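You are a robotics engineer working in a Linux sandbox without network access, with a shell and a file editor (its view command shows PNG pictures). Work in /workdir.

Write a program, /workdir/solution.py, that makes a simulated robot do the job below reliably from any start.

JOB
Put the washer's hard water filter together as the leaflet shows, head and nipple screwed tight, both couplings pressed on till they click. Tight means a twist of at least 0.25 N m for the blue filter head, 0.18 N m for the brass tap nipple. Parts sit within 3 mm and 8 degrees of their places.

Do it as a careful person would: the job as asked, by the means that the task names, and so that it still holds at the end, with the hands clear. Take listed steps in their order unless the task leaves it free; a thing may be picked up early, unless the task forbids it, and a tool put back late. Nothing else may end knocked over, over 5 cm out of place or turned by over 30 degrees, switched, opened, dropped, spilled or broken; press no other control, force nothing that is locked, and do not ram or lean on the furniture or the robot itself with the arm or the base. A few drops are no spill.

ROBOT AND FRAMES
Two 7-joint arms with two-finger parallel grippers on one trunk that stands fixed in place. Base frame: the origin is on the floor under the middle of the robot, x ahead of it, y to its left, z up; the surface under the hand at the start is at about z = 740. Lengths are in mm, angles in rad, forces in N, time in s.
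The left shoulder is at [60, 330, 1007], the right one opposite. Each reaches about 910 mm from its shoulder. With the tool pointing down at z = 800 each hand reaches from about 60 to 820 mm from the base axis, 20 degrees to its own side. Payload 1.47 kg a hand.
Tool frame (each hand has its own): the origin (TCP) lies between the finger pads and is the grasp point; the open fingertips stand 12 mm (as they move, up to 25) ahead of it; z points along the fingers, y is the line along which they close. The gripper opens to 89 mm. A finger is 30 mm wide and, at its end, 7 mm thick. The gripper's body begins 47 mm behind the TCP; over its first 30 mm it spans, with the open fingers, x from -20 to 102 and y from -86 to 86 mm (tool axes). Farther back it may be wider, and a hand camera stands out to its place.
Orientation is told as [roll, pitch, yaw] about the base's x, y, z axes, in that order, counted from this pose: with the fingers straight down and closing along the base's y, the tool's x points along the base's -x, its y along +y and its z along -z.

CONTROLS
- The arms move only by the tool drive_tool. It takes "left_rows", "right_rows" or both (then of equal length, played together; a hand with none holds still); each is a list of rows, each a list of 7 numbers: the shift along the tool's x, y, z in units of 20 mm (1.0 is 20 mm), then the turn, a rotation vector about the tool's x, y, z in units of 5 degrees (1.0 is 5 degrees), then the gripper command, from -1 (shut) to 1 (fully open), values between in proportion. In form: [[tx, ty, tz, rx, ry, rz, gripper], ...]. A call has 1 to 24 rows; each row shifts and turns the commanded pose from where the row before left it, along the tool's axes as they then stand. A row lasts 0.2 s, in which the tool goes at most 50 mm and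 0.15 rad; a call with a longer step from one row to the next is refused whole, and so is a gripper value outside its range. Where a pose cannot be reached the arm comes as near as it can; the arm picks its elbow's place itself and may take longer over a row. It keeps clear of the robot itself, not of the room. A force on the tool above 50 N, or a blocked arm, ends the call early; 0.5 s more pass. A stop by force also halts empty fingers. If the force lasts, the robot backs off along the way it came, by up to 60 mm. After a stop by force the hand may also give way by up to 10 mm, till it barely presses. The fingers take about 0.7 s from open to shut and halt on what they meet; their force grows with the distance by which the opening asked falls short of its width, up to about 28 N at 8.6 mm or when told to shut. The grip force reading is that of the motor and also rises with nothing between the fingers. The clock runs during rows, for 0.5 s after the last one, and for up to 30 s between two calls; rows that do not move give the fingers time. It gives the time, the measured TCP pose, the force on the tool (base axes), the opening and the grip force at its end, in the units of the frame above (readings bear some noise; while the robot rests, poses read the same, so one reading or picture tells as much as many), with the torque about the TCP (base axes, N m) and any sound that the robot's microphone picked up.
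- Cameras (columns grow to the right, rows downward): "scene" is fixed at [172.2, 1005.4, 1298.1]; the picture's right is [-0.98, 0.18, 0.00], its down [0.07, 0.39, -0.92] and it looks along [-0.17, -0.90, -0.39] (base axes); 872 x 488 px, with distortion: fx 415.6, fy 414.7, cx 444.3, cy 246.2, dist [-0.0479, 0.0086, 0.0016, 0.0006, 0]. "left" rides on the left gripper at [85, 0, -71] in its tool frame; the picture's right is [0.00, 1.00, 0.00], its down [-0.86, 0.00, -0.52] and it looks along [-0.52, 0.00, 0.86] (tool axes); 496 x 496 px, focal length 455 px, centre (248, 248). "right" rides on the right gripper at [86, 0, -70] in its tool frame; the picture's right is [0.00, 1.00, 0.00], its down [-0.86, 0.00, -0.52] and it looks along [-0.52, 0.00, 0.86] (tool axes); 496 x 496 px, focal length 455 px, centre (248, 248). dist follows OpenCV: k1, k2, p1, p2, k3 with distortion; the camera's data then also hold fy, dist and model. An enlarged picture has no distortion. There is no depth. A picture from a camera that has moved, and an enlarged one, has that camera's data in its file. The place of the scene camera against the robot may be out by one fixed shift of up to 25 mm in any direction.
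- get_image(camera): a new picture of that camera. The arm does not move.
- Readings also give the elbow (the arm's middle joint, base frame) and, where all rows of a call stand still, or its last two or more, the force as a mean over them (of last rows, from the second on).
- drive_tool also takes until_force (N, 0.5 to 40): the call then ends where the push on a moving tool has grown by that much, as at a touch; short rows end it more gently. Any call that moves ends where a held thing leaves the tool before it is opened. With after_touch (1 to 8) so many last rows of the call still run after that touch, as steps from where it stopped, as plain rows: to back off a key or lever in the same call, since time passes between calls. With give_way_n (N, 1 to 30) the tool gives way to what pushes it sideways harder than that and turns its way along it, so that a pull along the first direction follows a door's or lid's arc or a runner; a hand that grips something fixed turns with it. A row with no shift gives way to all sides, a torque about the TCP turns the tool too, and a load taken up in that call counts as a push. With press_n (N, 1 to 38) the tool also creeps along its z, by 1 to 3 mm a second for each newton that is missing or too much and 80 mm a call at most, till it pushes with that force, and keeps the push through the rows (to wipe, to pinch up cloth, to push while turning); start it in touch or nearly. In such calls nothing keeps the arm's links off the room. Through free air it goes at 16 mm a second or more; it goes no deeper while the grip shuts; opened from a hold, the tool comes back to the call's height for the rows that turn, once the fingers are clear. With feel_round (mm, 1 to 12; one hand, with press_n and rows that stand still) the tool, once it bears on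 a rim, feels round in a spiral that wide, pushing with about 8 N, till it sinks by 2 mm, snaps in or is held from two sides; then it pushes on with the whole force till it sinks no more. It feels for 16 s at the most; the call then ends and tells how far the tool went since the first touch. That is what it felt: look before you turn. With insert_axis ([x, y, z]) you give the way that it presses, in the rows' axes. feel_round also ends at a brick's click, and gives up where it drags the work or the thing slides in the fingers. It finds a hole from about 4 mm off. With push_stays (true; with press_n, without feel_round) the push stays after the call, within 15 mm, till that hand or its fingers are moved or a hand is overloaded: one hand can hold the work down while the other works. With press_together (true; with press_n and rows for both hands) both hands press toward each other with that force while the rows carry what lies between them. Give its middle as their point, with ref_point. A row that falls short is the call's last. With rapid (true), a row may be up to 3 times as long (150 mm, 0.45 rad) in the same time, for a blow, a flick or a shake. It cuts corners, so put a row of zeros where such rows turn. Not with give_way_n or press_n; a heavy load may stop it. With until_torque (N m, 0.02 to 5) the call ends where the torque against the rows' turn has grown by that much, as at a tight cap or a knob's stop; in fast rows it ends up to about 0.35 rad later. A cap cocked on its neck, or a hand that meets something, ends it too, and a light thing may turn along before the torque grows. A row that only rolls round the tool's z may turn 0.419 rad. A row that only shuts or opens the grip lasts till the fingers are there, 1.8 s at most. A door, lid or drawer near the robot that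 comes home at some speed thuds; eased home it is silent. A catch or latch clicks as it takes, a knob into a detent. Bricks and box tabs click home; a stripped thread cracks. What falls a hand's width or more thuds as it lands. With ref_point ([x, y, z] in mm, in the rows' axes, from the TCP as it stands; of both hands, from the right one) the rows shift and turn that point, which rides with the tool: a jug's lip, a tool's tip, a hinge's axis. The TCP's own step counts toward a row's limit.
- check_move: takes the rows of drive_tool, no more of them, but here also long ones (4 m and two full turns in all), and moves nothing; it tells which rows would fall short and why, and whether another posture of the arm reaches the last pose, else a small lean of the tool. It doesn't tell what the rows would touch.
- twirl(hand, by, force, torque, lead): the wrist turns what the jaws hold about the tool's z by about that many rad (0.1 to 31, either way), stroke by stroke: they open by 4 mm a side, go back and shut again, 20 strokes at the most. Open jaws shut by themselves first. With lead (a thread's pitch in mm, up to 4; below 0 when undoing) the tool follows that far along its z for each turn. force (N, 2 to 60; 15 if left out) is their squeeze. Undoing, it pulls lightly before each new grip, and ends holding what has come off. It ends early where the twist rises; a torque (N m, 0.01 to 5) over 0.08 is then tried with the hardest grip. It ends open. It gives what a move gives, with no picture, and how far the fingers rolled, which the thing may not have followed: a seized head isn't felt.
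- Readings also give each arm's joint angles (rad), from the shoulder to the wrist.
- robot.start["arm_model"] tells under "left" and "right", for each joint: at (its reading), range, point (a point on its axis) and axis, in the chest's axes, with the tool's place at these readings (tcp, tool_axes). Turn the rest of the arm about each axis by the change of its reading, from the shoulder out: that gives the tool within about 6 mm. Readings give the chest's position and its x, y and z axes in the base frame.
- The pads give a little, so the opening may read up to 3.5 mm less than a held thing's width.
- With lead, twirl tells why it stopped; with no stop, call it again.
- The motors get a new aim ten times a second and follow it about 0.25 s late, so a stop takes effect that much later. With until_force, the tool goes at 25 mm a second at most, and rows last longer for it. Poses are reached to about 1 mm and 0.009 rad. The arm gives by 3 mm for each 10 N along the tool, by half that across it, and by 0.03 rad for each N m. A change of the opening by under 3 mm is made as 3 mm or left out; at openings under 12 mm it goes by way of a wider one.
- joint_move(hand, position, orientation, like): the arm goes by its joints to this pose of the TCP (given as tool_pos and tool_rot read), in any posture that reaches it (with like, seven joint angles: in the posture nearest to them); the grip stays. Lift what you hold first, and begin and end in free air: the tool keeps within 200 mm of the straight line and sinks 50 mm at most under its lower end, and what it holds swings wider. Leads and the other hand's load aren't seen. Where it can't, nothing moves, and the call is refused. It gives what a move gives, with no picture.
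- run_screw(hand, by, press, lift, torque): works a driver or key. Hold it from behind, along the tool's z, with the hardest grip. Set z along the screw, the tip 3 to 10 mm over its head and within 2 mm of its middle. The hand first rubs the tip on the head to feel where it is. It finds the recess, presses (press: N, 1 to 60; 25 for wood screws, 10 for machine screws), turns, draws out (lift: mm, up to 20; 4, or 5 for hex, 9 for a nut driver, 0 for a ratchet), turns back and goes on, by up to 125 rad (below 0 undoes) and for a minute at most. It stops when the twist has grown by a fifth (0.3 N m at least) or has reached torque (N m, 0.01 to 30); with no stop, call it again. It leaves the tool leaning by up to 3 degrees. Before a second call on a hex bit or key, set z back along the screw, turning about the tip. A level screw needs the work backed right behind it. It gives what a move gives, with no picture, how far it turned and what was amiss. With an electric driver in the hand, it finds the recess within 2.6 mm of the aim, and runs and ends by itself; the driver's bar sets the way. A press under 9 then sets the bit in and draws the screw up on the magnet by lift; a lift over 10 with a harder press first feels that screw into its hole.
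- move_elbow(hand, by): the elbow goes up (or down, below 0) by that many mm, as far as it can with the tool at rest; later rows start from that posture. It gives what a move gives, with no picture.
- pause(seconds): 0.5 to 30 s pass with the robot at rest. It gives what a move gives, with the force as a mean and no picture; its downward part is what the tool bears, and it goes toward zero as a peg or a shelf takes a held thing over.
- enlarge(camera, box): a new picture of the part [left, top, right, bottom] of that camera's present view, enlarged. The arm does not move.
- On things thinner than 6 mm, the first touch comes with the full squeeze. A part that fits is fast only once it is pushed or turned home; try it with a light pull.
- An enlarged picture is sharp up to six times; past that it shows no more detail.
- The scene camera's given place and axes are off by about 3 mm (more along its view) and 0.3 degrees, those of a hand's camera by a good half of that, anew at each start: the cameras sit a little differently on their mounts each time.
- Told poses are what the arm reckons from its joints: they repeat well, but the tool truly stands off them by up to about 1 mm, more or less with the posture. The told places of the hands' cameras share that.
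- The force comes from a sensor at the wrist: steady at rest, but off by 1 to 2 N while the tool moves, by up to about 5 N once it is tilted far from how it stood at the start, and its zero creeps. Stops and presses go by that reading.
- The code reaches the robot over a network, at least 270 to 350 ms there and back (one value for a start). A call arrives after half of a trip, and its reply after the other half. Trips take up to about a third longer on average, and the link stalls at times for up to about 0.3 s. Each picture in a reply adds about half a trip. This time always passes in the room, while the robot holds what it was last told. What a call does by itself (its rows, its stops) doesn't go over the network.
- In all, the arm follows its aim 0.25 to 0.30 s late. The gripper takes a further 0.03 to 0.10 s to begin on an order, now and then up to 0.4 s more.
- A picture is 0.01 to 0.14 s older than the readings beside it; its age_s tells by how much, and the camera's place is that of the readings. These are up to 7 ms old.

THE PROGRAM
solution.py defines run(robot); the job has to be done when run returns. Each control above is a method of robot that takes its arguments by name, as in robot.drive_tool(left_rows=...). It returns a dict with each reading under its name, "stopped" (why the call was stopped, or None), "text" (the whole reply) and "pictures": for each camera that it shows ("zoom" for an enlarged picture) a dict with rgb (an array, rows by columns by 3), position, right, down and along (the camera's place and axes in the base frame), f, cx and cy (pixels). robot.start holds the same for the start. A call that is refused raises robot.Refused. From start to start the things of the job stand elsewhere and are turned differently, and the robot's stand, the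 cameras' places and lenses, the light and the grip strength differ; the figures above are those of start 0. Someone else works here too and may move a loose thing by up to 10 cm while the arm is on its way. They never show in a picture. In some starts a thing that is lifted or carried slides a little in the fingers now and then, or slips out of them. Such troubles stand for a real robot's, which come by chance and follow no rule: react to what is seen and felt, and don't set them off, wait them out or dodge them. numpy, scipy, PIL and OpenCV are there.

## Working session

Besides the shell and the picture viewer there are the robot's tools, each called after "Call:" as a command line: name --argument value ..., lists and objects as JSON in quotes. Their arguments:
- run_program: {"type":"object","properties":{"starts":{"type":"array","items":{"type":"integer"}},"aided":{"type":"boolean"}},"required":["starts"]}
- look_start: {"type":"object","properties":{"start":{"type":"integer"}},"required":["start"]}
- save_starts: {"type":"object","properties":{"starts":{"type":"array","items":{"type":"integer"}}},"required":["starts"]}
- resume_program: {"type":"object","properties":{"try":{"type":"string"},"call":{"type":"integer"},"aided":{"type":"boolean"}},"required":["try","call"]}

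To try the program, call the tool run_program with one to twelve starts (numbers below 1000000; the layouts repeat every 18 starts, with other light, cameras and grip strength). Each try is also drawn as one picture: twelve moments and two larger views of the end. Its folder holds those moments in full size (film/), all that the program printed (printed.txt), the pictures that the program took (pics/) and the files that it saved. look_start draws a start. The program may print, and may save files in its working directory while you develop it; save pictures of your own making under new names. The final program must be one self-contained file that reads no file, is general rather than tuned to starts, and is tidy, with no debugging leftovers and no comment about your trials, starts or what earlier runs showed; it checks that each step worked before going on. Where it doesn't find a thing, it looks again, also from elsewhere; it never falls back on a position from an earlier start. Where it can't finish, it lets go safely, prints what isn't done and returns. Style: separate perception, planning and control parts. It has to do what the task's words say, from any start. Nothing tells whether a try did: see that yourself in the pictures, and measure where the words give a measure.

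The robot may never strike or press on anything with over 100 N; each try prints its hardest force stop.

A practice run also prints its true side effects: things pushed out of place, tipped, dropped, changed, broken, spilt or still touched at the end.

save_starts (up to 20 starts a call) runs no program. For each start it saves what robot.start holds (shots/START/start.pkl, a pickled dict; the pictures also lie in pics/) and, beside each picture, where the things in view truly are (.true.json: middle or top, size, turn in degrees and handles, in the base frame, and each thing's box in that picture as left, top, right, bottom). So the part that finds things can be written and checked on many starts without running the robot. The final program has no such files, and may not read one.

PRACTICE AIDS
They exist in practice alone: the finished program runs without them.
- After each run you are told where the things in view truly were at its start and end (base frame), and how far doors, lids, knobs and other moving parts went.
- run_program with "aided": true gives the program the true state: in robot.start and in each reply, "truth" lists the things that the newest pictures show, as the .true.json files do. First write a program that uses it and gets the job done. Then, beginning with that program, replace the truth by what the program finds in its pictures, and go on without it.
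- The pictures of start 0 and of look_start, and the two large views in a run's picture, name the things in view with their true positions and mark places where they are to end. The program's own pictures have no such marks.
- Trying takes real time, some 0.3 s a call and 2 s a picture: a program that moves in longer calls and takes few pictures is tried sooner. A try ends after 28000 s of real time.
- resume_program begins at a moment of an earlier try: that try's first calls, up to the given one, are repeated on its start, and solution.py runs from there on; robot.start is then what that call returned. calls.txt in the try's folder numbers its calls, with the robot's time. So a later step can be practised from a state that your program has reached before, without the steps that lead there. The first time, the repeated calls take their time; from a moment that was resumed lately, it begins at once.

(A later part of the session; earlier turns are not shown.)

View /tmp/a.png

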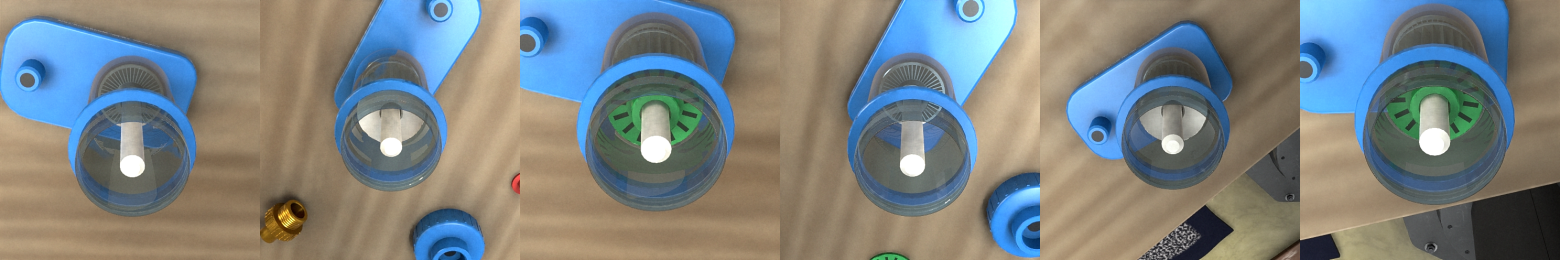

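```bash
cd /workdir && wc -l src/* dev/* && cat src/0_head.py src/1_parts.py
```

```text
   122 src/0_head.py
   271 src/1_parts.py
   449 src/2_perception.py
   491 src/3_planning.py
   536 src/4_control.py
   118 src/5_job.py
   109 dev/base.py
    49 dev/base2.py
     5 dev/build.sh
    34 dev/calib.py
    39 dev/col.py
    75 dev/fake.py
    30 dev/geo0.py
    26 dev/layouts.py
     3 dev/lg.sh
    17 dev/mont.py
    24 dev/pt.py
     5 dev/resume.sh
     3 dev/rooms.pkl
    32 dev/show.py
    75 dev/solid0.py
    19 dev/t1.py
    21 dev/t2.py
   137 dev/trace.py
    18 dev/tri.py
  2708 total
"""Put the washer's hard water filter together, in the order of its leaflet.

Sections: geometry, the parts, perception, planning, control, the job.
Lengths are in mm and angles in rad; places are in the base frame unless said otherwise.
"""
from dataclasses import dataclass, field, replace
from functools import cached_property, lru_cache
from itertools import islice, product

import cv2
import numpy as np
from scipy import ndimage
from scipy.optimize import least_squares
from scipy.spatial import cKDTree
from scipy.spatial.transform import Rotation

# =====================================================================================
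# Geometry
# =====================================================================================

TABLE = 740.0
UP = np.array([0.0, 0.0, 1.0])
TOOL_DOWN = np.diag([-1.0, 1.0, -1.0])
DEG = np.pi / 180


class Trouble(Exception):
    """Something did not go as planned; the step may be tried again."""


class NoWay(Trouble):
    """The planner finds no way to do it."""


class Replan(Trouble):
    """A close look showed a thing otherwise than it was planned for."""


def unit(v):
    v = np.asarray(v, float)
    return v / np.maximum(np.linalg.norm(v, axis=-1, keepdims=True), 1e-12)


def level(heading):
    """The level unit vector with this heading."""
    return np.array([np.cos(heading), np.sin(heading), 0.0])


def heading_of(v):
    return float(np.arctan2(v[1], v[0]))


def wrap(angle):
    return (angle + np.pi) % (2 * np.pi) - np.pi


def at_height(point, z):
    return np.array([point[0], point[1], z], float)


def level_distance(a, b):
    return float(np.hypot(a[0] - b[0], a[1] - b[1]))


def turn(rotation_vector):
    return Rotation.from_rotvec(rotation_vector).as_matrix()


def turn_between(start, end):
    """The rotation vector, in base axes, that takes one orientation to another."""
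    return Rotation.from_matrix(end @ start.T).as_rotvec()


def angle_between(a, b):
    return float(np.arccos(np.clip(unit(a) @ unit(b), -1, 1)))


@dataclass(frozen=True)
class Pose:
    """A place and an orientation, whose columns are the x, y and z axes."""

    p: np.ndarray
    R: np.ndarray

    def __matmul__(self, other):
        return Pose(self.p + self.R @ other.p, self.R @ other.R)

    def inverse(self):
        return Pose(-self.R.T @ self.p, self.R.T)

    def apply(self, points):
        return self.p + np.asarray(points, float) @ self.R.T

    def shifted(self, by):
        return Pose(self.p + by, self.R)

    def rolled(self, angle):
        return Pose(self.p, self.R @ turn(angle * UP))

    @property
    def z(self):
        return self.R[:, 2]


def tilted(heading, tilt=0.0):
    """The orientation whose z axis leans by `tilt` from the vertical toward `heading`."""
    return turn(heading * UP) @ turn([0.0, tilt, 0.0])


def tool_axes(heading, lean=0.0, side=0.0):
    """A tool that points down with its camera toward `heading`.

    With `lean` the hand leans toward its camera, with `side` toward one of its fingers.
    """
    return tilted(heading, lean) @ turn([np.pi + side, 0.0, 0.0])


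def finger_reach(opening):
    """How far the fingertips stand ahead of the TCP; they swing on parallel links."""
    return np.sqrt(55.0 ** 2 - (np.asarray(opening) / 2 - 9.04) ** 2) - 30.04


# =====================================================================================
# The parts
# =====================================================================================

PAINTS = ("blue", "green", "red", "orange", "brass", "yellow", "white", "steel", "grey", "black", "wood")
BLUE, GREEN, RED, ORANGE, BRASS, YELLOW, WHITE, STEEL, GREY, BLACK, WOOD = range(len(PAINTS))
ANY = -1


@dataclass
class Features:
    """What a shape shows to an eye: points on edges, on painted faces and just outside it."""

    edges: np.ndarray
    tangents: np.ndarray
    faces: np.ndarray
    paints: np.ndarray
    fringe: np.ndarray

    def moved(self, pose):
        return Features(pose.apply(self.edges), self.tangents @ pose.R.T,
                        pose.apply(self.faces), self.paints, pose.apply(self.fringe))

    def kept(self, test):
        edge, face = test(self.edges), test(self.faces)
        return Features(self.edges[edge], self.tangents[edge], self.faces[face], self.paints[face],
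                        self.fringe[test(self.fringe)])

    @staticmethod
    def joined(pieces):
        return Features(*(np.concatenate(arrays) for arrays in zip(*(vars(p).values() for p in pieces))))


class Solid:
    """A solid of revolution about z.

    Its outline is a loop of (radius, height, paint): outward along the bottom, up the outside
    and back. The paint is that of the face which starts at that corner.
    """

    GRID = 0.1
    STEPS = np.concatenate([np.arange(0.5, 4, 0.5), np.arange(4, 64, 1.2)])

    def __init__(self, *outline):
        self.corners = np.array([corner[:2] for corner in outline], float)
        self.paints = np.array([corner[2] for corner in outline])
        self.sides = np.roll(self.corners, -1, 0) - self.corners
        self.normals = unit(self.sides[:, ::-1] * [1, -1])
        self.radius, self.height = self.corners.max(0)
        self.filled = np.zeros((int(self.height / self.GRID) + 20, int(self.radius / self.GRID) + 20), np.uint8)
        cv2.fillPoly(self.filled, [np.round((self.corners + [0, 1]) / self.GRID).astype(np.int32)], 1)
        self.filled = cv2.erode(self.filled, np.ones((3, 3), np.uint8))

    def contains(self, points):
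        rows = np.clip((points[..., 2] + 1) / self.GRID + 0.5, 0, self.filled.shape[0] - 1)
        columns = np.minimum(np.hypot(points[..., 0], points[..., 1]) / self.GRID + 0.5, self.filled.shape[1] - 1)
        return self.filled[rows.astype(int), columns.astype(int)] > 0

    def hides(self, points, eye, steps=STEPS):
        """Which points lie behind the solid; all in its own frame."""
        return self.contains(points[:, None] + unit(eye - points)[:, None] * steps[:, None]).any(1)

    def depth_below(self, axis):
        """How far the solid reaches below its origin when its axis points this way."""
        return float(np.max(self.corners[:, 0] * np.hypot(axis[0], axis[1]) - self.corners[:, 1] * axis[2]))

    def features(self, pose, eye):
        sight = eye - pose.p
        across = unit(np.cross(pose.z, sight + 1e-6))
        facing = Pose(pose.p, np.column_stack([np.cross(across, pose.z), across, pose.z]))
        bearing = round(angle_between(sight, pose.z) / (2 * DEG))
        return self._seen_from(bearing, round(8 * np.log(np.linalg.norm(sight)))).moved(facing)

    @lru_cache(maxsize=4000)
    def _seen_from(self, bearing, remoteness):
        eye = np.exp(remoteness / 8) * np.array([np.sin(2 * DEG * bearing) + 1e-6, 0, np.cos(2 * DEG * bearing)])
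        edges, tangents = self._edges(eye)
        faces, paints = self._faces(eye)
        middle = UP * self.height / 2
        outward = unit(np.cross(tangents, eye - edges))
        outward *= np.sign(np.sum(outward * (edges - middle), 1))[:, None]
        fringe = (edges + 3 * outward)[::2]
        fringe = fringe[~self.hides(fringe, eye, np.arange(-60, 60, 1.0))]
        return Features(edges, tangents, faces, paints, fringe).kept(lambda points: ~self.hides(points, eye))

    def _facing(self, side, radius, height, angles, eye):
        return self.normals[side, 0] * (eye[0] * np.cos(angles) - radius) + self.normals[side, 1] * (eye[2] - height)

    @staticmethod
    def around(radius, height, angles):
        return np.stack(np.broadcast_arrays(radius * np.cos(angles), radius * np.sin(angles), height), -1)

    def _edges(self, eye, spacing=1.3):
        points, tangents = [], []
        for i, (radius, height) in enumerate(self.corners):
            if radius > 1:
                angles = np.linspace(0, 2 * np.pi, int(2 * np.pi * radius / spacing), endpoint=False)
                before, after = (self._facing(side, radius, height, angles, eye) > 0 for side in (i - 1, i))
                sharp = self.normals[i - 1] @ self.normals[i] < 0.8 or self.paints[i - 1] != self.paints[i]
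                angles = angles[(before ^ after) | (before & after & sharp)]
                points.append(self.around(radius, height, angles))
                tangents.append(self.around(1.0, 0.0, angles + np.pi / 2))
            (outward, upward), length = self.normals[i], np.linalg.norm(self.sides[i])
            if outward > 0.1 and length > 1.5:
                cosine = (outward * radius - upward * (eye[2] - height)) / (outward * eye[0])
                for angle in (np.arccos(cosine), -np.arccos(cosine)) if abs(cosine) < 1 else ():
                    along = self.corners[i] + np.arange(spacing / 2, length, spacing)[:, None] * unit(self.sides[i])
                    points.append(self.around(along[:, 0], along[:, 1], angle))
                    tangents.append(self.around(*unit(self.sides[i]), np.full(len(along), angle)))
        return np.concatenate(points), np.concatenate(tangents)

    def _faces(self, eye, count=900):
        areas = (self.corners[:, 0] + self.sides[:, 0] / 2) * np.linalg.norm(self.sides, axis=1)
        chance = np.random.default_rng(0)
        side = chance.choice(len(areas), count, p=areas / areas.sum())
        radius, height = (self.corners[side] + chance.uniform(0.1, 0.9, (count, 1)) * self.sides[side]).T
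        angles = chance.uniform(0, 2 * np.pi, count)
        seen = self._facing(side, radius, height, angles, eye) > chance.random(count) * np.linalg.norm(eye)
        seen &= self.paints[side] != ANY
        return self.around(radius, height, angles)[seen], self.paints[side][seen]


def bossed_disc(paint):
    return Solid((5.6, 0, paint), (19, 0, paint), (19, 2.8, paint), (9, 2.8, paint), (9, 12, paint), (5.6, 12, ANY))


def cartridge(height, paint, side):
    return Solid((6.2, 0, paint), (18.5, 0, side), (18.5, height, paint), (6.2, height, ANY),
                 (5.5, height - 1, ANY), (5.5, 1, ANY))


def coupling(collar, body):
    return Solid((7.6, 0, collar), (13.2, 0, collar), (13.2, 17, collar), (11.1, 17, body), (11.1, 27, body),
                 (6.3, 31, body), (6.6, 36, body), (5.9, 46, body), (4, 46, ANY), (4, 18, ANY), (7.6, 18, ANY))


@dataclass(frozen=True, eq=False)
class Part:
    """A part of the filter. Its origin is the middle of its bottom face, as it is to be fitted."""

    name: str
    shape: Solid
    key_paint: int
    width: float = 0.0  # between the fingers when it is taken upright
    tips: float = 0.0  # height of the fingertips over its origin in that grip
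    girth: float = 0.0  # between the fingers when it is taken lying
    lies_at: tuple = ()  # tilts at which it can rest on its side
    reversible: bool = False


STRAINER = Part("steel strainer", bossed_disc(STEEL), STEEL, 18.0, 5.5)
WHITE_CARTRIDGE = Part("white cartridge", cartridge(36, WHITE, STEEL), WHITE, 37.0, 22.0, 37.0, (90 * DEG,), True)
DIVIDER = Part("green divider", bossed_disc(GREEN), GREEN, 18.0, 5.5)
ORANGE_CARTRIDGE = Part("orange cartridge", cartridge(26, ORANGE, ORANGE), ORANGE, 37.0, 13.0, 37.0, (90 * DEG,), True)
RING = Part("sealing ring", Solid((23.8, 0, BLACK), (27.5, 0, BLACK), (27.5, 5, BLACK), (23.8, 5, BLACK)),
            BLACK, 9.0, 1.5, reversible=True)
HEAD = Part("filter head", Solid((23.5, 0, BLUE), (27.5, 0, BLUE), (27.5, 18.4, BLUE), (25.8, 20, BLUE),
                                 (14.6, 20, BLUE), (14.6, 31, BLUE), (11.2, 31, BLUE), (10.5, 30, BLUE),
                                 (10.5, 20, ANY), (0, 20, ANY), (0, 14, ANY), (23.5, 14, BLUE)),
            BLUE, 55.0, 4.0, 55.0, (90 * DEG,))
WASHER = Part("screen washer", Solid((0, 0, RED), (9.9, 0, RED), (9.9, 2.9, RED), (5.7, 2.9, ANY), (5.7, 11, ANY),
                                     (4.6, 13, ANY), (2.5, 14, ANY), (0, 14, ANY)),
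              RED, 11.4, 5.5, 19.8, (112 * DEG,))
NIPPLE = Part("tap nipple", Solid((4, 0, BRASS), (9.9, 0, BRASS), (9.9, 11, BRASS), (14, 11, BRASS),
                                  (14, 21.6, BRASS), (7, 21.6, BRASS), (7, 36.8, BRASS), (5.8, 38, BRASS),
                                  (4, 38, ANY)),
              BRASS, 28.0, 12.0, 28.0, (92 * DEG, 114 * DEG, 70 * DEG))
YELLOW_COUPLING = Part("yellow coupling", coupling(YELLOW, WHITE), YELLOW, 22.2, 18.5, 26.4, (100 * DEG,))
GREY_COUPLING = Part("grey coupling", coupling(GREY, GREY), GREY, 22.2, 18.5, 26.4, (100 * DEG,))

RING_BORE, NECK_RADIUS = 23.8, 23.0
RING_WALL = 23.0  # from the ring's middle to the middle of a grip on its wall
REST_HEIGHT, REST_RADIUS = 13.0, 36.0
BASE_HEIGHT, BASE_HALF_WIDTH, BASE_BACK, BASE_FRONT = 12.0, 29.0, -34.0, 74.0
SPIGOT_PLACE, SPIGOT_TOP = 56.0, 28.0
FLANGE_HEIGHT, ROD_HEIGHT, NECK_TOP, PORT_TOP = 83.0, 98.8, 102.0, 122.0
SPIGOT = Part("spigot", Solid((0, 0, ANY), (7, 0, BLUE), (7, 14.8, BLUE), (5.8, 16, BLUE), (4, 16, ANY), (0, 16, ANY)), BLUE)
FLANGE = Part("flange", Solid((23, 0, BLUE), (27.5, 0, BLUE), (27.5, 3, BLUE), (23, 3, ANY)), BLUE)
ROD = Part("rod", Solid((0, 0, ANY), (5, 0, ANY), (5, 1, WHITE), (3.2, 3, WHITE), (0, 3, ANY)), WHITE)
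TUBE = Solid((0, 0, ANY), (23, 0, ANY), (23, 72, ANY), (0, 72, ANY))


class BowlShape:
    """The bowl: its origin is under the tube's axis and its x axis points to the spigot."""

    radius, height = 27.5, NECK_TOP

    def __init__(self):
        angles = np.linspace(0, np.pi / 2, 14)
        corners = [(BASE_FRONT, 1, 20.0), (BASE_BACK, 1, 14.0), (BASE_BACK, -1, 14.0), (BASE_FRONT, -1, 20.0)]
        loop = np.concatenate([
            np.array([x - np.sign(x) * r, y * (BASE_HALF_WIDTH - r), 0]) + Solid.around(r, 0.0, angles + i * np.pi / 2)
            for i, (x, y, r) in enumerate(corners)])
        loop = np.vstack([loop, loop[:1]])
        lengths = np.concatenate([[0], np.cumsum(np.linalg.norm(np.diff(loop, axis=0), axis=1))])
        self.rim = np.column_stack([np.interp(np.arange(0, lengths[-1], 1.6), lengths, c) for c in loop.T])
        self.along = unit(np.roll(self.rim, -1, 0) - np.roll(self.rim, 1, 0))
        self.deck = np.array([(x, y, BASE_HEIGHT) for x in np.arange(-26, 66, 5.0) for y in np.arange(-22.5, 23, 5)])

    def features(self, pose, eye):
        eye = pose.inverse().apply(eye)
        outward = np.cross(self.along, UP)
        near = np.sum(outward * (eye - self.rim), 1) > 0
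        outline = self.rim + np.where(near, 0.5, BASE_HEIGHT - 0.5)[:, None] * UP
        base = Features(outline, self.along, self.deck, np.full(len(self.deck), BLUE), (outline + 4 * outward)[::2])
        foot = UP * BASE_HEIGHT
        spigot = SPIGOT.shape.features(Pose(foot + [SPIGOT_PLACE, 0, 0], np.eye(3)), eye)
        low = Features.joined([base, replace(spigot, fringe=spigot.fringe[:0])])
        low = low.kept(lambda points: ~TUBE.hides(points - foot, eye - foot, np.arange(0, 150, 3.0)))
        flange = FLANGE.shape.features(Pose(UP * FLANGE_HEIGHT, np.eye(3)), eye)
        return Features.joined([low, replace(flange, fringe=flange.fringe[:0])]).moved(pose)


BOWL = Part("filter bowl", BowlShape(), BLUE, 55.0, 74.0)


@dataclass(frozen=True)
class Step:
    """A step of the leaflet. The heights are those of the part's origin over the table."""

    part: Part
    mouth: float  # where it meets the rim of its seat
    lodged: float  # how far the hand can lower it without force
    home: float
    pitch: float = 0.0  # of its thread
    twist: float = 0.0  # N m to tighten it with
    clicks: bool = False

    @property
    def drops_in(self):
        """Whether the part falls into a hollow when it is let go."""
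        return not (self.pitch or self.clicks or self.part is RING)


LEAFLET = (
    Step(STRAINER, NECK_TOP, NECK_TOP - STRAINER.tips, 12.0),
    Step(WHITE_CARTRIDGE, NECK_TOP, NECK_TOP - WHITE_CARTRIDGE.tips, 24.0),
    Step(DIVIDER, NECK_TOP, NECK_TOP - DIVIDER.tips, 60.0),
    Step(ORANGE_CARTRIDGE, NECK_TOP, NECK_TOP - ORANGE_CARTRIDGE.tips, 72.0),
    Step(RING, NECK_TOP, NECK_TOP - RING.tips, 86.0),
    Step(HEAD, NECK_TOP, 100.0, 91.0, pitch=3.0, twist=0.45),
    Step(WASHER, PORT_TOP, PORT_TOP - WASHER.tips, 110.5),
    Step(NIPPLE, PORT_TOP, 120.0, 113.0, pitch=1.8, twist=0.3),
    Step(YELLOW_COUPLING, 151.0, 146.0, 135.0, clicks=True),
    Step(GREY_COUPLING, SPIGOT_TOP, 23.0, 12.0, clicks=True),
)


@dataclass(frozen=True)
class Thing:
    """A part where it is believed to be; `match` tells how well a picture bore that out."""

    part: Part
    pose: Pose
    match: float = 0.0

    @property
    def middle(self):
        return self.pose.p + self.pose.z * self.part.shape.height / 2

    @property
    def tilt(self):
        return angle_between(self.pose.z, UP)

    @property
    def heading(self):
        """Where the top of a thing on the table leans to, or where the bowl's spigot is."""
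        return heading_of(np.cross(self.pose.R[:, 1], UP))
```

```bash
cd /workdir && cat src/2_perception.py
```

```text
# =====================================================================================
# Perception
# =====================================================================================

WOOD_COLOUR = np.array([180.0, 160.0, 131.0])
EDGE_BINS = 8
GOOD_MATCH, FAIR_MATCH, POOR_MATCH = 0.5, 0.35, 0.2


def ramp(value, zero, one):
    return np.clip((value - zero) / (one - zero), 0, 1)


def band(value, low, high, soft):
    return ramp(value, low - soft, low) * ramp(value, high + soft, high)


def paint_maps(rgb):
    """How much each pixel looks like each paint, in a picture balanced on the table's wood."""
    hue, chroma, light = cv2.split(cv2.cvtColor(rgb / np.float32(WOOD_COLOUR[0]), cv2.COLOR_RGB2HSV))
    hue = (hue + 60) % 360 - 60
    neutral = ramp(chroma, 0.21, 0.13)
    bright = ramp(light, 1.15, 1.3) * ramp(chroma, 0.25, 0.35)
    vivid = np.maximum(ramp(chroma, 0.38, 0.52), bright)
    maps = {
        BLUE: band(hue, 190, 225, 20) * ramp(chroma, 0.08, 0.22),
        GREEN: band(hue, 100, 160, 25) * ramp(chroma, 0.08, 0.2),
        RED: band(hue, -15, 9, 8) * ramp(chroma, 0.25, 0.42),
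        ORANGE: band(hue, 20, 40, 8) * vivid + 0.8 * band(hue, 48, 52, 8) * bright,
        BRASS: band(hue, 35, 56, 7) * vivid,
        YELLOW: band(hue, 45, 62, 6) * vivid * ramp(light, 0.45, 0.75),
        WHITE: neutral * ramp(light, 0.7, 1.15),
        STEEL: np.maximum(neutral, ramp(chroma, 0.4, 0.3) * ramp(light, 0.7, 0.45) * 0.7),
        GREY: ramp(chroma, 0.24, 0.14) * band(light, 0.3, 0.8, 0.3),
        BLACK: ramp(light, 0.7, 0.4) * ramp(chroma, 0.42, 0.28),
        WOOD: band(hue, 28, 48, 8) * band(chroma, 0.23, 0.36, 0.07) * band(light, 0.45, 1.4, 0.15),
    }
    return np.clip([maps[paint] for paint in range(len(PAINTS))], 0, 1).astype(np.float32)


def finger_boxes(opening):
    """The corners of boxes round the fingers and their links, in the tool frame."""
    tip, inner = finger_reach(opening), opening / 2
    spans = [((-16, 16), (inner - 0.3, inner + 8), (tip + 1, tip - 12)),
             ((-16, 16), (inner - 0.3, inner + 15), (tip - 10, tip - 38)),
             ((-12, 12), (inner + 3, inner + 45), (tip - 30, -60))]
    return [np.array(list(product(*span))) * [1, side, 1] for span in spans for side in (1, -1)]


def camera_pose(picture):
    axes = np.column_stack([picture["right"], picture["down"], picture["along"]])
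    return Pose(np.array(picture["position"], float), Rotation.from_matrix(axes).as_matrix())


class Lens:
    """What has been learnt about one hand's camera: its colour cast and how it truly sits."""

    MOUNT_SPREAD = np.array([1.5, 1.5, 2.2, 0.003, 0.003, 0.003])

    def __init__(self, picture, tool):
        self.mount = tool.inverse() @ camera_pose(picture)
        self.focal, self.size = picture["f"], picture["rgb"].shape[0]
        self.centre = np.array([picture["cx"], picture["cy"]])
        self.cast = None
        self.error = np.zeros(6)
        self.calibrated = False

    @staticmethod
    def corrected(camera, error):
        return camera @ Pose(error[:3], turn(error[3:]))

    def box_round(self, tool, point, radius):
        """The part of the camera's view that shows a ball round this point."""
        seen = (tool @ self.mount).inverse().apply(point)
        half = np.clip(self.focal * radius / seen[2], self.size / 12, self.size / 2)
        x, y = np.clip(self.centre + self.focal * seen[:2] / seen[2], half, self.size - half)
        return [float(v) for v in (x - half, y - half, x + half, y + half)]

    def learn_cast(self, picture):
        """Take the colour cast from a picture whose middle shows mostly table."""
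        middle = slice(self.size // 4, 3 * self.size // 4)
        cast = WOOD_COLOUR / np.median(picture["rgb"][middle, middle, :3], axis=(0, 1))
        self.cast = cast / cast[1]

    def calibrate(self, sightings):
        """Find the mounting error that makes views of one point agree; return what is left, in mm."""
        rays = [view.camera.inverse().apply(point) for view, point in sightings]
        height = sightings[0][1][2]

        def misfits(unknowns):
            cameras = [self.corrected(view.told, unknowns[:6]) for view, _ in sightings]
            return np.concatenate([(camera.p + camera.R @ ray * (height - camera.p[2]) / (camera.R @ ray)[2])[:2]
                                   - unknowns[6:] for camera, ray in zip(cameras, rays)])

        best = least_squares(lambda x: np.concatenate([misfits(x) / 0.15, x[:6] / self.MOUNT_SPREAD]),
                             np.concatenate([np.zeros(6), sightings[0][1][:2]]), x_scale="jac").x
        left_over = float(np.abs(misfits(best)).max())
        if left_over < 0.6:
            self.error, self.calibrated = best[:6], True
        return left_over


class View:
    """One picture of a hand's camera, made ready for matching shapes near `focus`."""

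    MARGIN = 90

    def __init__(self, picture, lens, opening, focus):
        self.told = camera_pose(picture)
        self.tool = self.told @ lens.mount.inverse()
        self.camera = lens.corrected(self.told, lens.error)
        self.eye = self.camera.p
        self.focal, self.centre = picture["f"], np.array([picture["cx"], picture["cy"]]) - 0.5
        self.scale = self.focal / np.linalg.norm(focus - self.eye)
        rgb = np.asarray(picture["rgb"], np.float32)[..., :3]
        self.clear = np.ones(rgb.shape[:2], np.uint8)
        for box in finger_boxes(opening):
            self.cover(self.tool.apply(box), 0.0 if lens.calibrated else 2.5)
        self.rgb = self._balanced(rgb * lens.cast.astype(np.float32))
        self.shrink = min(1.0, 1.6 / self.scale)

    def _balanced(self, rgb):
        sample = rgb[::4, ::4]
        hue, chroma, light = cv2.split(cv2.cvtColor(sample, cv2.COLOR_RGB2HSV))
        wood = (self.clear[::4, ::4] > 0) & (hue > 25) & (hue < 50) & (chroma > 0.2) & (chroma < 0.4) & (light > 40)
        return rgb * np.float32(WOOD_COLOUR[0] / (np.percentile(light[wood], 60) if wood.mean() > 0.05 else 130))

    def project(self, points):
        seen = (points - self.eye) @ self.camera.R
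        return self.centre + self.focal * seen[..., :2] / np.maximum(seen[..., 2:], 1.0)

    def on_level(self, pixels, z):
        flat = (np.asarray(pixels, float) - self.centre) / self.focal
        rays = np.concatenate([flat, np.ones(flat.shape[:-1] + (1,))], -1) @ self.camera.R.T
        return self.eye + rays * (z - self.eye[2]) / np.minimum(rays[..., 2:], -0.05)

    def cover(self, points, margin=0.0):
        """Leave out the region in which these points lie."""
        points = np.concatenate([points + margin * side * axis for axis in self.camera.R.T[:2] for side in (1, -1)])
        cv2.fillConvexPoly(self.clear, cv2.convexHull(np.round(self.project(points)).astype(np.int32)), 0)

    def shows(self, points):
        pixels = np.round(self.project(points)).astype(int)
        inside = ((pixels >= 2) & (pixels < len(self.clear) - 2)).all(-1)
        pixels = pixels * inside[..., None]
        return inside & (self.clear[pixels[..., 1], pixels[..., 0]] > 0)

    def _shrunk(self, image):
        return cv2.resize(image, None, fx=self.shrink, fy=self.shrink, interpolation=cv2.INTER_AREA)

    def small(self, points):
        """Where points fall in the reduced maps."""
        return (self.project(points) + 0.5) * self.shrink - 0.5

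    @cached_property
    def tone(self):
        return cv2.GaussianBlur(np.sqrt(self.rgb), (0, 0), 1.0)

    @cached_property
    def paints(self):
        return paint_maps(cv2.GaussianBlur(self._shrunk(self.rgb), (0, 0), 0.6))

    @cached_property
    def darkness(self):
        return ramp(self._shrunk(self.rgb)[..., 1], 150, 60)

    @cached_property
    def clear_small(self):
        return self._shrunk(self.clear.astype(np.float32)) > 0.9

    @cached_property
    def evidence(self):
        """Maps of paints and of edges in each direction, framed by a margin that tells nothing."""
        tone = cv2.GaussianBlur(np.sqrt(self._shrunk(self.rgb)), (0, 0), 0.7)
        gx, gy = (cv2.Sobel(tone, cv2.CV_32F, *order) / 8 for order in ((1, 0), (0, 1)))
        slopes = [np.linalg.norm(gx * np.cos(a) + gy * np.sin(a), axis=2) for a in np.arange(EDGE_BINS) * np.pi / EDGE_BINS]
        whole = np.sqrt((gx ** 2 + gy ** 2).sum(2))
        edges = [cv2.GaussianBlur((slope ** 2 / (whole ** 2 + 0.12)) ** 2, (0, 0), 0.6) for slope in slopes]
        maps = np.where(self.clear_small, np.concatenate([self.paints, edges]), 0.25).astype(np.float32)
        return np.pad(maps, ((0, 0), (self.MARGIN,) * 2, (self.MARGIN,) * 2), constant_values=0.25)

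    def edge_normals(self, features):
        pixels = self.project(features.edges)
        return pixels, unit(self.project(features.edges + 0.1 * features.tangents) - pixels)[:, ::-1] * [1, -1]

    def nearest_edges(self, pixels, normals, reach):
        """Distance along each normal to the clearest edge within reach, and its contrast."""
        steps = np.arange(-np.ceil(reach) - 1.5, np.ceil(reach) + 1.6, 0.5)
        line = (pixels[:, None] + normals[:, None] * steps[:, None]).astype(np.float32)
        tones = cv2.remap(self.tone, line[..., 0], line[..., 1], cv2.INTER_LINEAR, borderMode=cv2.BORDER_REPLICATE)
        contrast, steps = np.linalg.norm(tones[:, 4:] - tones[:, :-4], axis=2), steps[2:-2]
        left, middle, right = contrast[:, :-2], contrast[:, 1:-1], contrast[:, 2:]
        peaks = middle * ((middle >= left) & (middle > right))
        row, best = np.arange(len(pixels)), np.argmax(peaks * np.exp(-(steps[1:-1] / reach) ** 2), 1)
        left, middle, right = left[row, best], middle[row, best], right[row, best]
        offset = np.clip(0.25 * (right - left) / np.maximum(2 * middle - left - right, 1e-6), -0.25, 0.25)
        return steps[1:-1][best] + offset, peaks[row, best]


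def match_shifts(view, thing, shifts):
    """How well the thing, moved by each of the shifts, explains the picture (0 to 1)."""
    features = thing.part.shape.features(thing.pose, view.eye)
    if not len(features.faces) or not len(features.edges):
        return np.zeros(len(shifts))
    maps = view.evidence
    size = maps.shape[1]
    moves = np.round(view.small(thing.middle + shifts) - view.small(thing.middle)).astype(int)

    def mean_at(points, layers):
        pixels = np.round(view.small(points)).astype(int) + view.MARGIN
        places = np.clip(pixels + moves[:, None], 0, size - 1)
        return maps.ravel()[(layers * size + places[..., 1]) * size + places[..., 0]].mean(1)

    normals = view.edge_normals(features)[1]
    directions = np.round(np.arctan2(normals[:, 1], normals[:, 0]) * EDGE_BINS / np.pi).astype(int) % EDGE_BINS
    thin = slice(None, None, 1 + len(normals) // 150)
    outline = mean_at(features.edges[thin], len(PAINTS) + directions[thin])
    paint = mean_at(features.faces, features.paints)
    apart = 1 - mean_at(features.fringe, thing.part.key_paint) if len(features.fringe) else 1.0
    return np.sqrt(outline * paint * apart)


def best_match(view, guesses, reach, step=1.5, axes=np.eye(3)[:2]):
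    """The best of the guesses, each tried at all shifts along the axes within reach."""
    offsets = np.arange(-round(reach / step), round(reach / step) + 1) * step
    shifts = np.array(list(product(offsets, repeat=len(axes)))) @ axes
    best = replace(guesses[0], match=0.0)
    for guess in guesses:
        scores = match_shifts(view, guess, shifts)
        if scores.max() > best.match:
            best = Thing(guess.part, guess.pose.shifted(shifts[scores.argmax()]), float(scores.max()))
    return best


def refine(view, thing, freedom, axes=np.eye(3)):
    """Fit the thing's edges to the picture.

    `freedom` gives the expected error of three shifts along `axes` and three turns about them.
    """
    change = np.zeros(6)
    middle, pose = thing.middle, thing.pose
    for reach in (2.5, 1.8, 1.2, 0.8, 0.6, 0.5):
        features = thing.part.shape.features(pose, view.eye).kept(view.shows)
        if len(features.edges) < 20:
            return replace(thing, match=0.0)
        pixels, normals = view.edge_normals(features)
        distances, contrast = view.nearest_edges(pixels, normals, max(1.5, reach * view.scale))
        motions = list(axes.T) + [np.cross(axis, features.edges - middle) for axis in axes.T]
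        slopes = np.column_stack([np.sum((view.project(features.edges + 1e-3 * m) - pixels) * normals, 1) * 1e3
                                  for m in motions])
        spread, step = max(0.7, 0.25 * reach * view.scale), np.zeros(6)
        prior = 1 / np.maximum(freedom, 1e-5) ** 2
        for _ in range(4):
            weights = 0.1 * np.minimum(contrast / 0.8, 1) ** 2 / (spread ** 2 + (distances - slopes @ step) ** 2)
            step = np.linalg.solve(slopes.T * weights @ slopes + np.diag(prior),
                                   slopes.T @ (weights * distances) - prior * change)
        change += step
        rotation = turn(axes @ change[3:])
        pose = Pose(middle + axes @ change[:3] + rotation @ (thing.pose.p - middle), rotation @ thing.pose.R)
    fitted = Thing(thing.part, pose)
    return replace(fitted, match=float(match_shifts(view, fitted, np.zeros((1, 3)))[0]))


def resting(part, place, heading, tilt, floor=TABLE):
    """The part at rest on a level floor, with its middle over this place."""
    axes = tilted(heading, tilt)
    if part is BOWL:
        return Thing(part, Pose(at_height(place, floor), axes))
    origin = place - axes[:, 2] * part.shape.height / 2
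    return Thing(part, Pose(at_height(origin, floor + part.shape.depth_below(axes[:, 2])), axes))


def ways_to_rest(part, view, spot):
    """All the ways in which the part could rest so as to show its key paint at this pixel."""
    headings = np.arange(0, 360, 15) * DEG
    if part is BOWL:
        centre = view.on_level(spot, TABLE + BASE_HEIGHT)
        return [resting(part, centre - 25 * level(h), h, 0.0) for h in headings]
    floors = (TABLE + REST_HEIGHT, TABLE) if part is RING else (TABLE,)
    ways = [(0.0, 0.0, floor) for floor in floors]
    ways += [(h, tilt, TABLE) for tilt in part.lies_at for h in (headings[:12] if part.reversible else headings)]
    guesses = []
    for way in ways:
        guess = resting(part, np.zeros(3), *way)
        guesses.append(resting(part, view.on_level(spot, guess.middle[2]), *way))
    return guesses


def settle(view, thing):
    """Refine a thing that rests on the table, or on something level."""
    if thing.part is BOWL:
        return refine(view, thing, np.array([5, 5, 0, 0, 0, 0.2]))
    if abs(thing.pose.z[2]) > 0.99:
        return refine(view, thing, np.array([5, 5, 0, 0, 0, 0]))
    return refine(view, thing, np.array([5, 5, 0.3, 0, 0.05, 0.2]), tilted(heading_of(thing.pose.z)))


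def likely_spots(view, part, allowed, count):
    """Pixels round which the part's key paint stands out from the table."""
    size = view.scale * view.shrink * (38 if part is BOWL else part.shape.radius)
    paint = view.darkness if part is RING else view.paints[part.key_paint]
    inside, around = (cv2.GaussianBlur(paint * view.clear_small, (0, 0), k * size) for k in (0.55, 1.6))
    response = inside - 0.8 * around
    on_wood = cv2.GaussianBlur(view.paints[WOOD], (0, 0), size + 12 * view.scale * view.shrink) > 0.25
    rows, columns = np.nonzero((response == ndimage.maximum_filter(response, int(size) | 1)) & (response > 0.025) & on_wood)
    spots = (np.column_stack([columns, rows]) + 0.5) / view.shrink - 0.5
    spots = spots[np.argsort(-response[rows, columns])]
    return [spot for spot in spots if allowed(view.on_level(spot, TABLE + 10))][:count]


def likelihood(thing):
    return thing.match


def detect_at(view, part, spot, reach=14.0):
    """The best way in which the part could rest about this pixel."""
    rough = [best_match(view, [guess], reach, reach / 7) for guess in ways_to_rest(part, view, spot)]
    rough = sorted(rough, key=likelihood, reverse=True)[:3]
    return max([settle(view, best_match(view, [thing], reach / 7, 0.7)) for thing in rough
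                if thing.match >= 0.6 * rough[0].match], key=likelihood)


def detect(view, part, allowed, count=3):
    """Places where the picture seems to show the part, the likeliest first."""
    found = [detect_at(view, part, spot, 30.0 if part is BOWL else 14.0)
             for spot in likely_spots(view, part, allowed, count)]
    return sorted(found, key=likelihood, reverse=True)


def identify(view, guess):
    """Which part an enlarged view shows where this one was guessed."""
    spot = view.project(guess.middle)
    rivals = [recheck(view, guess)]
    if guess.part is not BOWL:
        rivals += [detect_at(view, step.part, spot) for step in LEAFLET if step.part is not guess.part]
    return max(rivals, key=likelihood)


def recheck(view, thing):
    """The thing as this picture shows it, if it is still about where it was."""
    if thing.part is BOWL:
        turned = [Thing(BOWL, thing.pose.rolled(angle * DEG)) for angle in (0, -6, 6)]
        return settle(view, best_match(view, turned, 9.0, 1.0))
    as_before = settle(view, best_match(view, [thing], 9.0, 1.0))
    afresh = detect_at(view, thing.part, view.project(thing.middle))
    return afresh if likelihood(afresh) > likelihood(as_before) + 0.02 else as_before


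def fit_landmark(view, landmark):
    """Where an upright part of the filter is, at its known height."""
    return refine(view, best_match(view, [landmark], 5.0, 0.7), np.array([3.0, 3.0, 0, 0, 0, 0]))


def fit_in_hand(view, load):
    """Where a held part sits between the fingers; it may have sunk or swung along their pads."""
    pads = view.tool.R
    expected = Thing(load.part, view.tool @ load.pose)
    freedom = np.array([0.4, 0.2, 0.3, 0.004, 0.02, 0.0])
    kept = refine(view, expected, freedom, pads)
    swung = [turned_about(expected, pads[:, 1] * angle * DEG) for angle in (0, -8, 8, -16, 16)]
    sunk = [replace(thing, pose=thing.pose.shifted(-5 * UP)) for thing in swung]
    slid = refine(view, best_match(view, sunk, 7.0, 0.5, UP[None]), freedom * [1.5, 1, 3, 1, 3, 0], pads)
    best = slid if slid.match > kept.match + MARGIN else kept
    return Thing(load.part, view.tool.inverse() @ best.pose, best.match)


def turned_about(thing, rotation_vector):
    rotation = turn(rotation_vector)
    return Thing(thing.part, Pose(thing.middle + rotation @ (thing.pose.p - thing.middle), rotation @ thing.pose.R))


def fit_height(view, thing, low, high):
    """The part, kept on its upright axis, at the height between these that suits the picture best."""
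    middle = Thing(thing.part, Pose(at_height(thing.pose.p, TABLE + (low + high) / 2), thing.pose.R))
    guesses = [replace(middle, pose=middle.pose.shifted(UP * z)) for z in np.arange(low - high, high - low + 1, 8.0) / 2]
    return refine(view, best_match(view, guesses, 2.0, 0.5, UP[None]), np.array([0.3, 0.3, 2.0, 0.01, 0.01, 0.0]))


def fit_caught(view, ring):
    """The ring as it would hang with one side caught on the rim of the neck."""
    guesses = [Thing(RING, Pose(at_height(ring.pose.p, TABLE + NECK_TOP - 22 * np.sin(tilt)), tilted(heading, tilt)))
               for tilt, heading in product((10 * DEG, 20 * DEG), HEADINGS[::2])]
    return refine(view, best_match(view, guesses, 3.0, 1.0), np.array([2.0, 2.0, 2.0, 0.1, 0.1, 0.0]))


class Room:
    """The table as the pictures show it: its near edge, the wall at its right and what stands on it."""

    CELL = 5.0
    XS, YS = np.arange(150, 1000, CELL), np.arange(-750, 460, CELL)
    LEAFLET_LEAN = 33 * DEG

    def __init__(self):
        self.cells = np.stack(np.broadcast_arrays(self.XS[:, None], self.YS, TABLE), -1)
        self.colours = []
        self.near, self.wall, self.doubt = 250.0, -490.0, 90.0
        self.back = np.full(len(self.YS), 2000.0)
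        self.clutter = []

    def add(self, view):
        pixels = view.project(self.cells).astype(np.float32)
        colour = cv2.remap(cv2.blur(view.rgb, (3, 3)), pixels[..., 0], pixels[..., 1], cv2.INTER_LINEAR)
        self.colours.append(np.where(view.shows(self.cells)[..., None], colour, np.nan))

    @staticmethod
    def _rise(places, layers, within):
        """Where, along the first axis of the layers, the values rise most."""
        steps = np.ma.masked_invalid(np.concatenate([layer[3:] - layer[:-3] for layer in layers], 1))
        rises = np.ma.median(steps, axis=1).filled(0.0) * (steps.count(1) > 20)
        middles = (places[3:] + places[:-3]) / 2
        return float(middles[np.argmax(np.convolve(rises, np.ones(3), "same") * within(middles))])

    def measure(self, things):
        """Work out the bounds; every thing that was found lies inside them."""
        places = np.array([thing.middle[:2] for thing in things])
        self.doubt = 5.0
        light = [np.log(colour[:, self.YS > -450, 0] + 5) for colour in self.colours]
        self.near = self._rise(self.XS, light, lambda x: x < places[:, 0].min() - 15)
        warmth = [np.log((colour[..., 1] + 5) / (colour[..., 2] + 5))[self.XS > self.near + 20].T for colour in self.colours]
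        self.wall = self._rise(self.YS, warmth, lambda y: y < places[:, 1].min() - 15)
        wood = np.max([paint_maps(np.nan_to_num(colour))[WOOD] for colour in self.colours], 0)
        seen = np.any([np.isfinite(colour[..., 0]) for colour in self.colours], 0)
        apart = np.linalg.norm(self.cells[:, :, None, :2] - places, axis=-1).min(-1)
        other = (wood < 0.35) & seen & (apart > 45) & (self.XS[:, None] > self.near + 25) & (self.YS > self.wall + 30)
        large = other & ndimage.binary_opening(ndimage.binary_closing(other, np.ones((3, 3))) | ~seen, np.ones((14, 14)))
        large = ndimage.binary_opening(large, np.ones((3, 14)))
        self.back = ndimage.minimum_filter1d(np.where(large, self.XS[:, None], 2000.0).min(0), 13)
        small = ndimage.binary_opening(other & (apart > 110) & (self.XS[:, None] < self.back - 20), np.ones((3, 3)))
        self.clutter = [(*self.cells[box].mean((0, 1))[:2], self.CELL * np.hypot(*small[box].shape) / 2, TABLE + 40)
                        for box in ndimage.find_objects(ndimage.label(small)[0])]

    def behind(self, points):
        return np.interp(points[..., 1], self.YS, self.back)

    def clearance(self, points):
        """Distance to the wall, or to the leaflet that leans back from its foot."""
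        leaflet = ((self.behind(points) - points[..., 0]) * np.cos(self.LEAFLET_LEAN)
                   + (points[..., 2] - TABLE) * np.sin(self.LEAFLET_LEAN))
        return np.minimum(points[..., 1] - self.wall, leaflet)

    def holds(self, point):
        """Whether a part may lie here."""
        return self.inset(point) > -self.doubt and point[0] < 830 and point[1] < 400

    def inset(self, points):
        """How far inside the table's bounds the points lie."""
        return np.minimum.reduce([points[..., 0] - self.near, points[..., 1] - self.wall, self.behind(points) - points[..., 0]])
```

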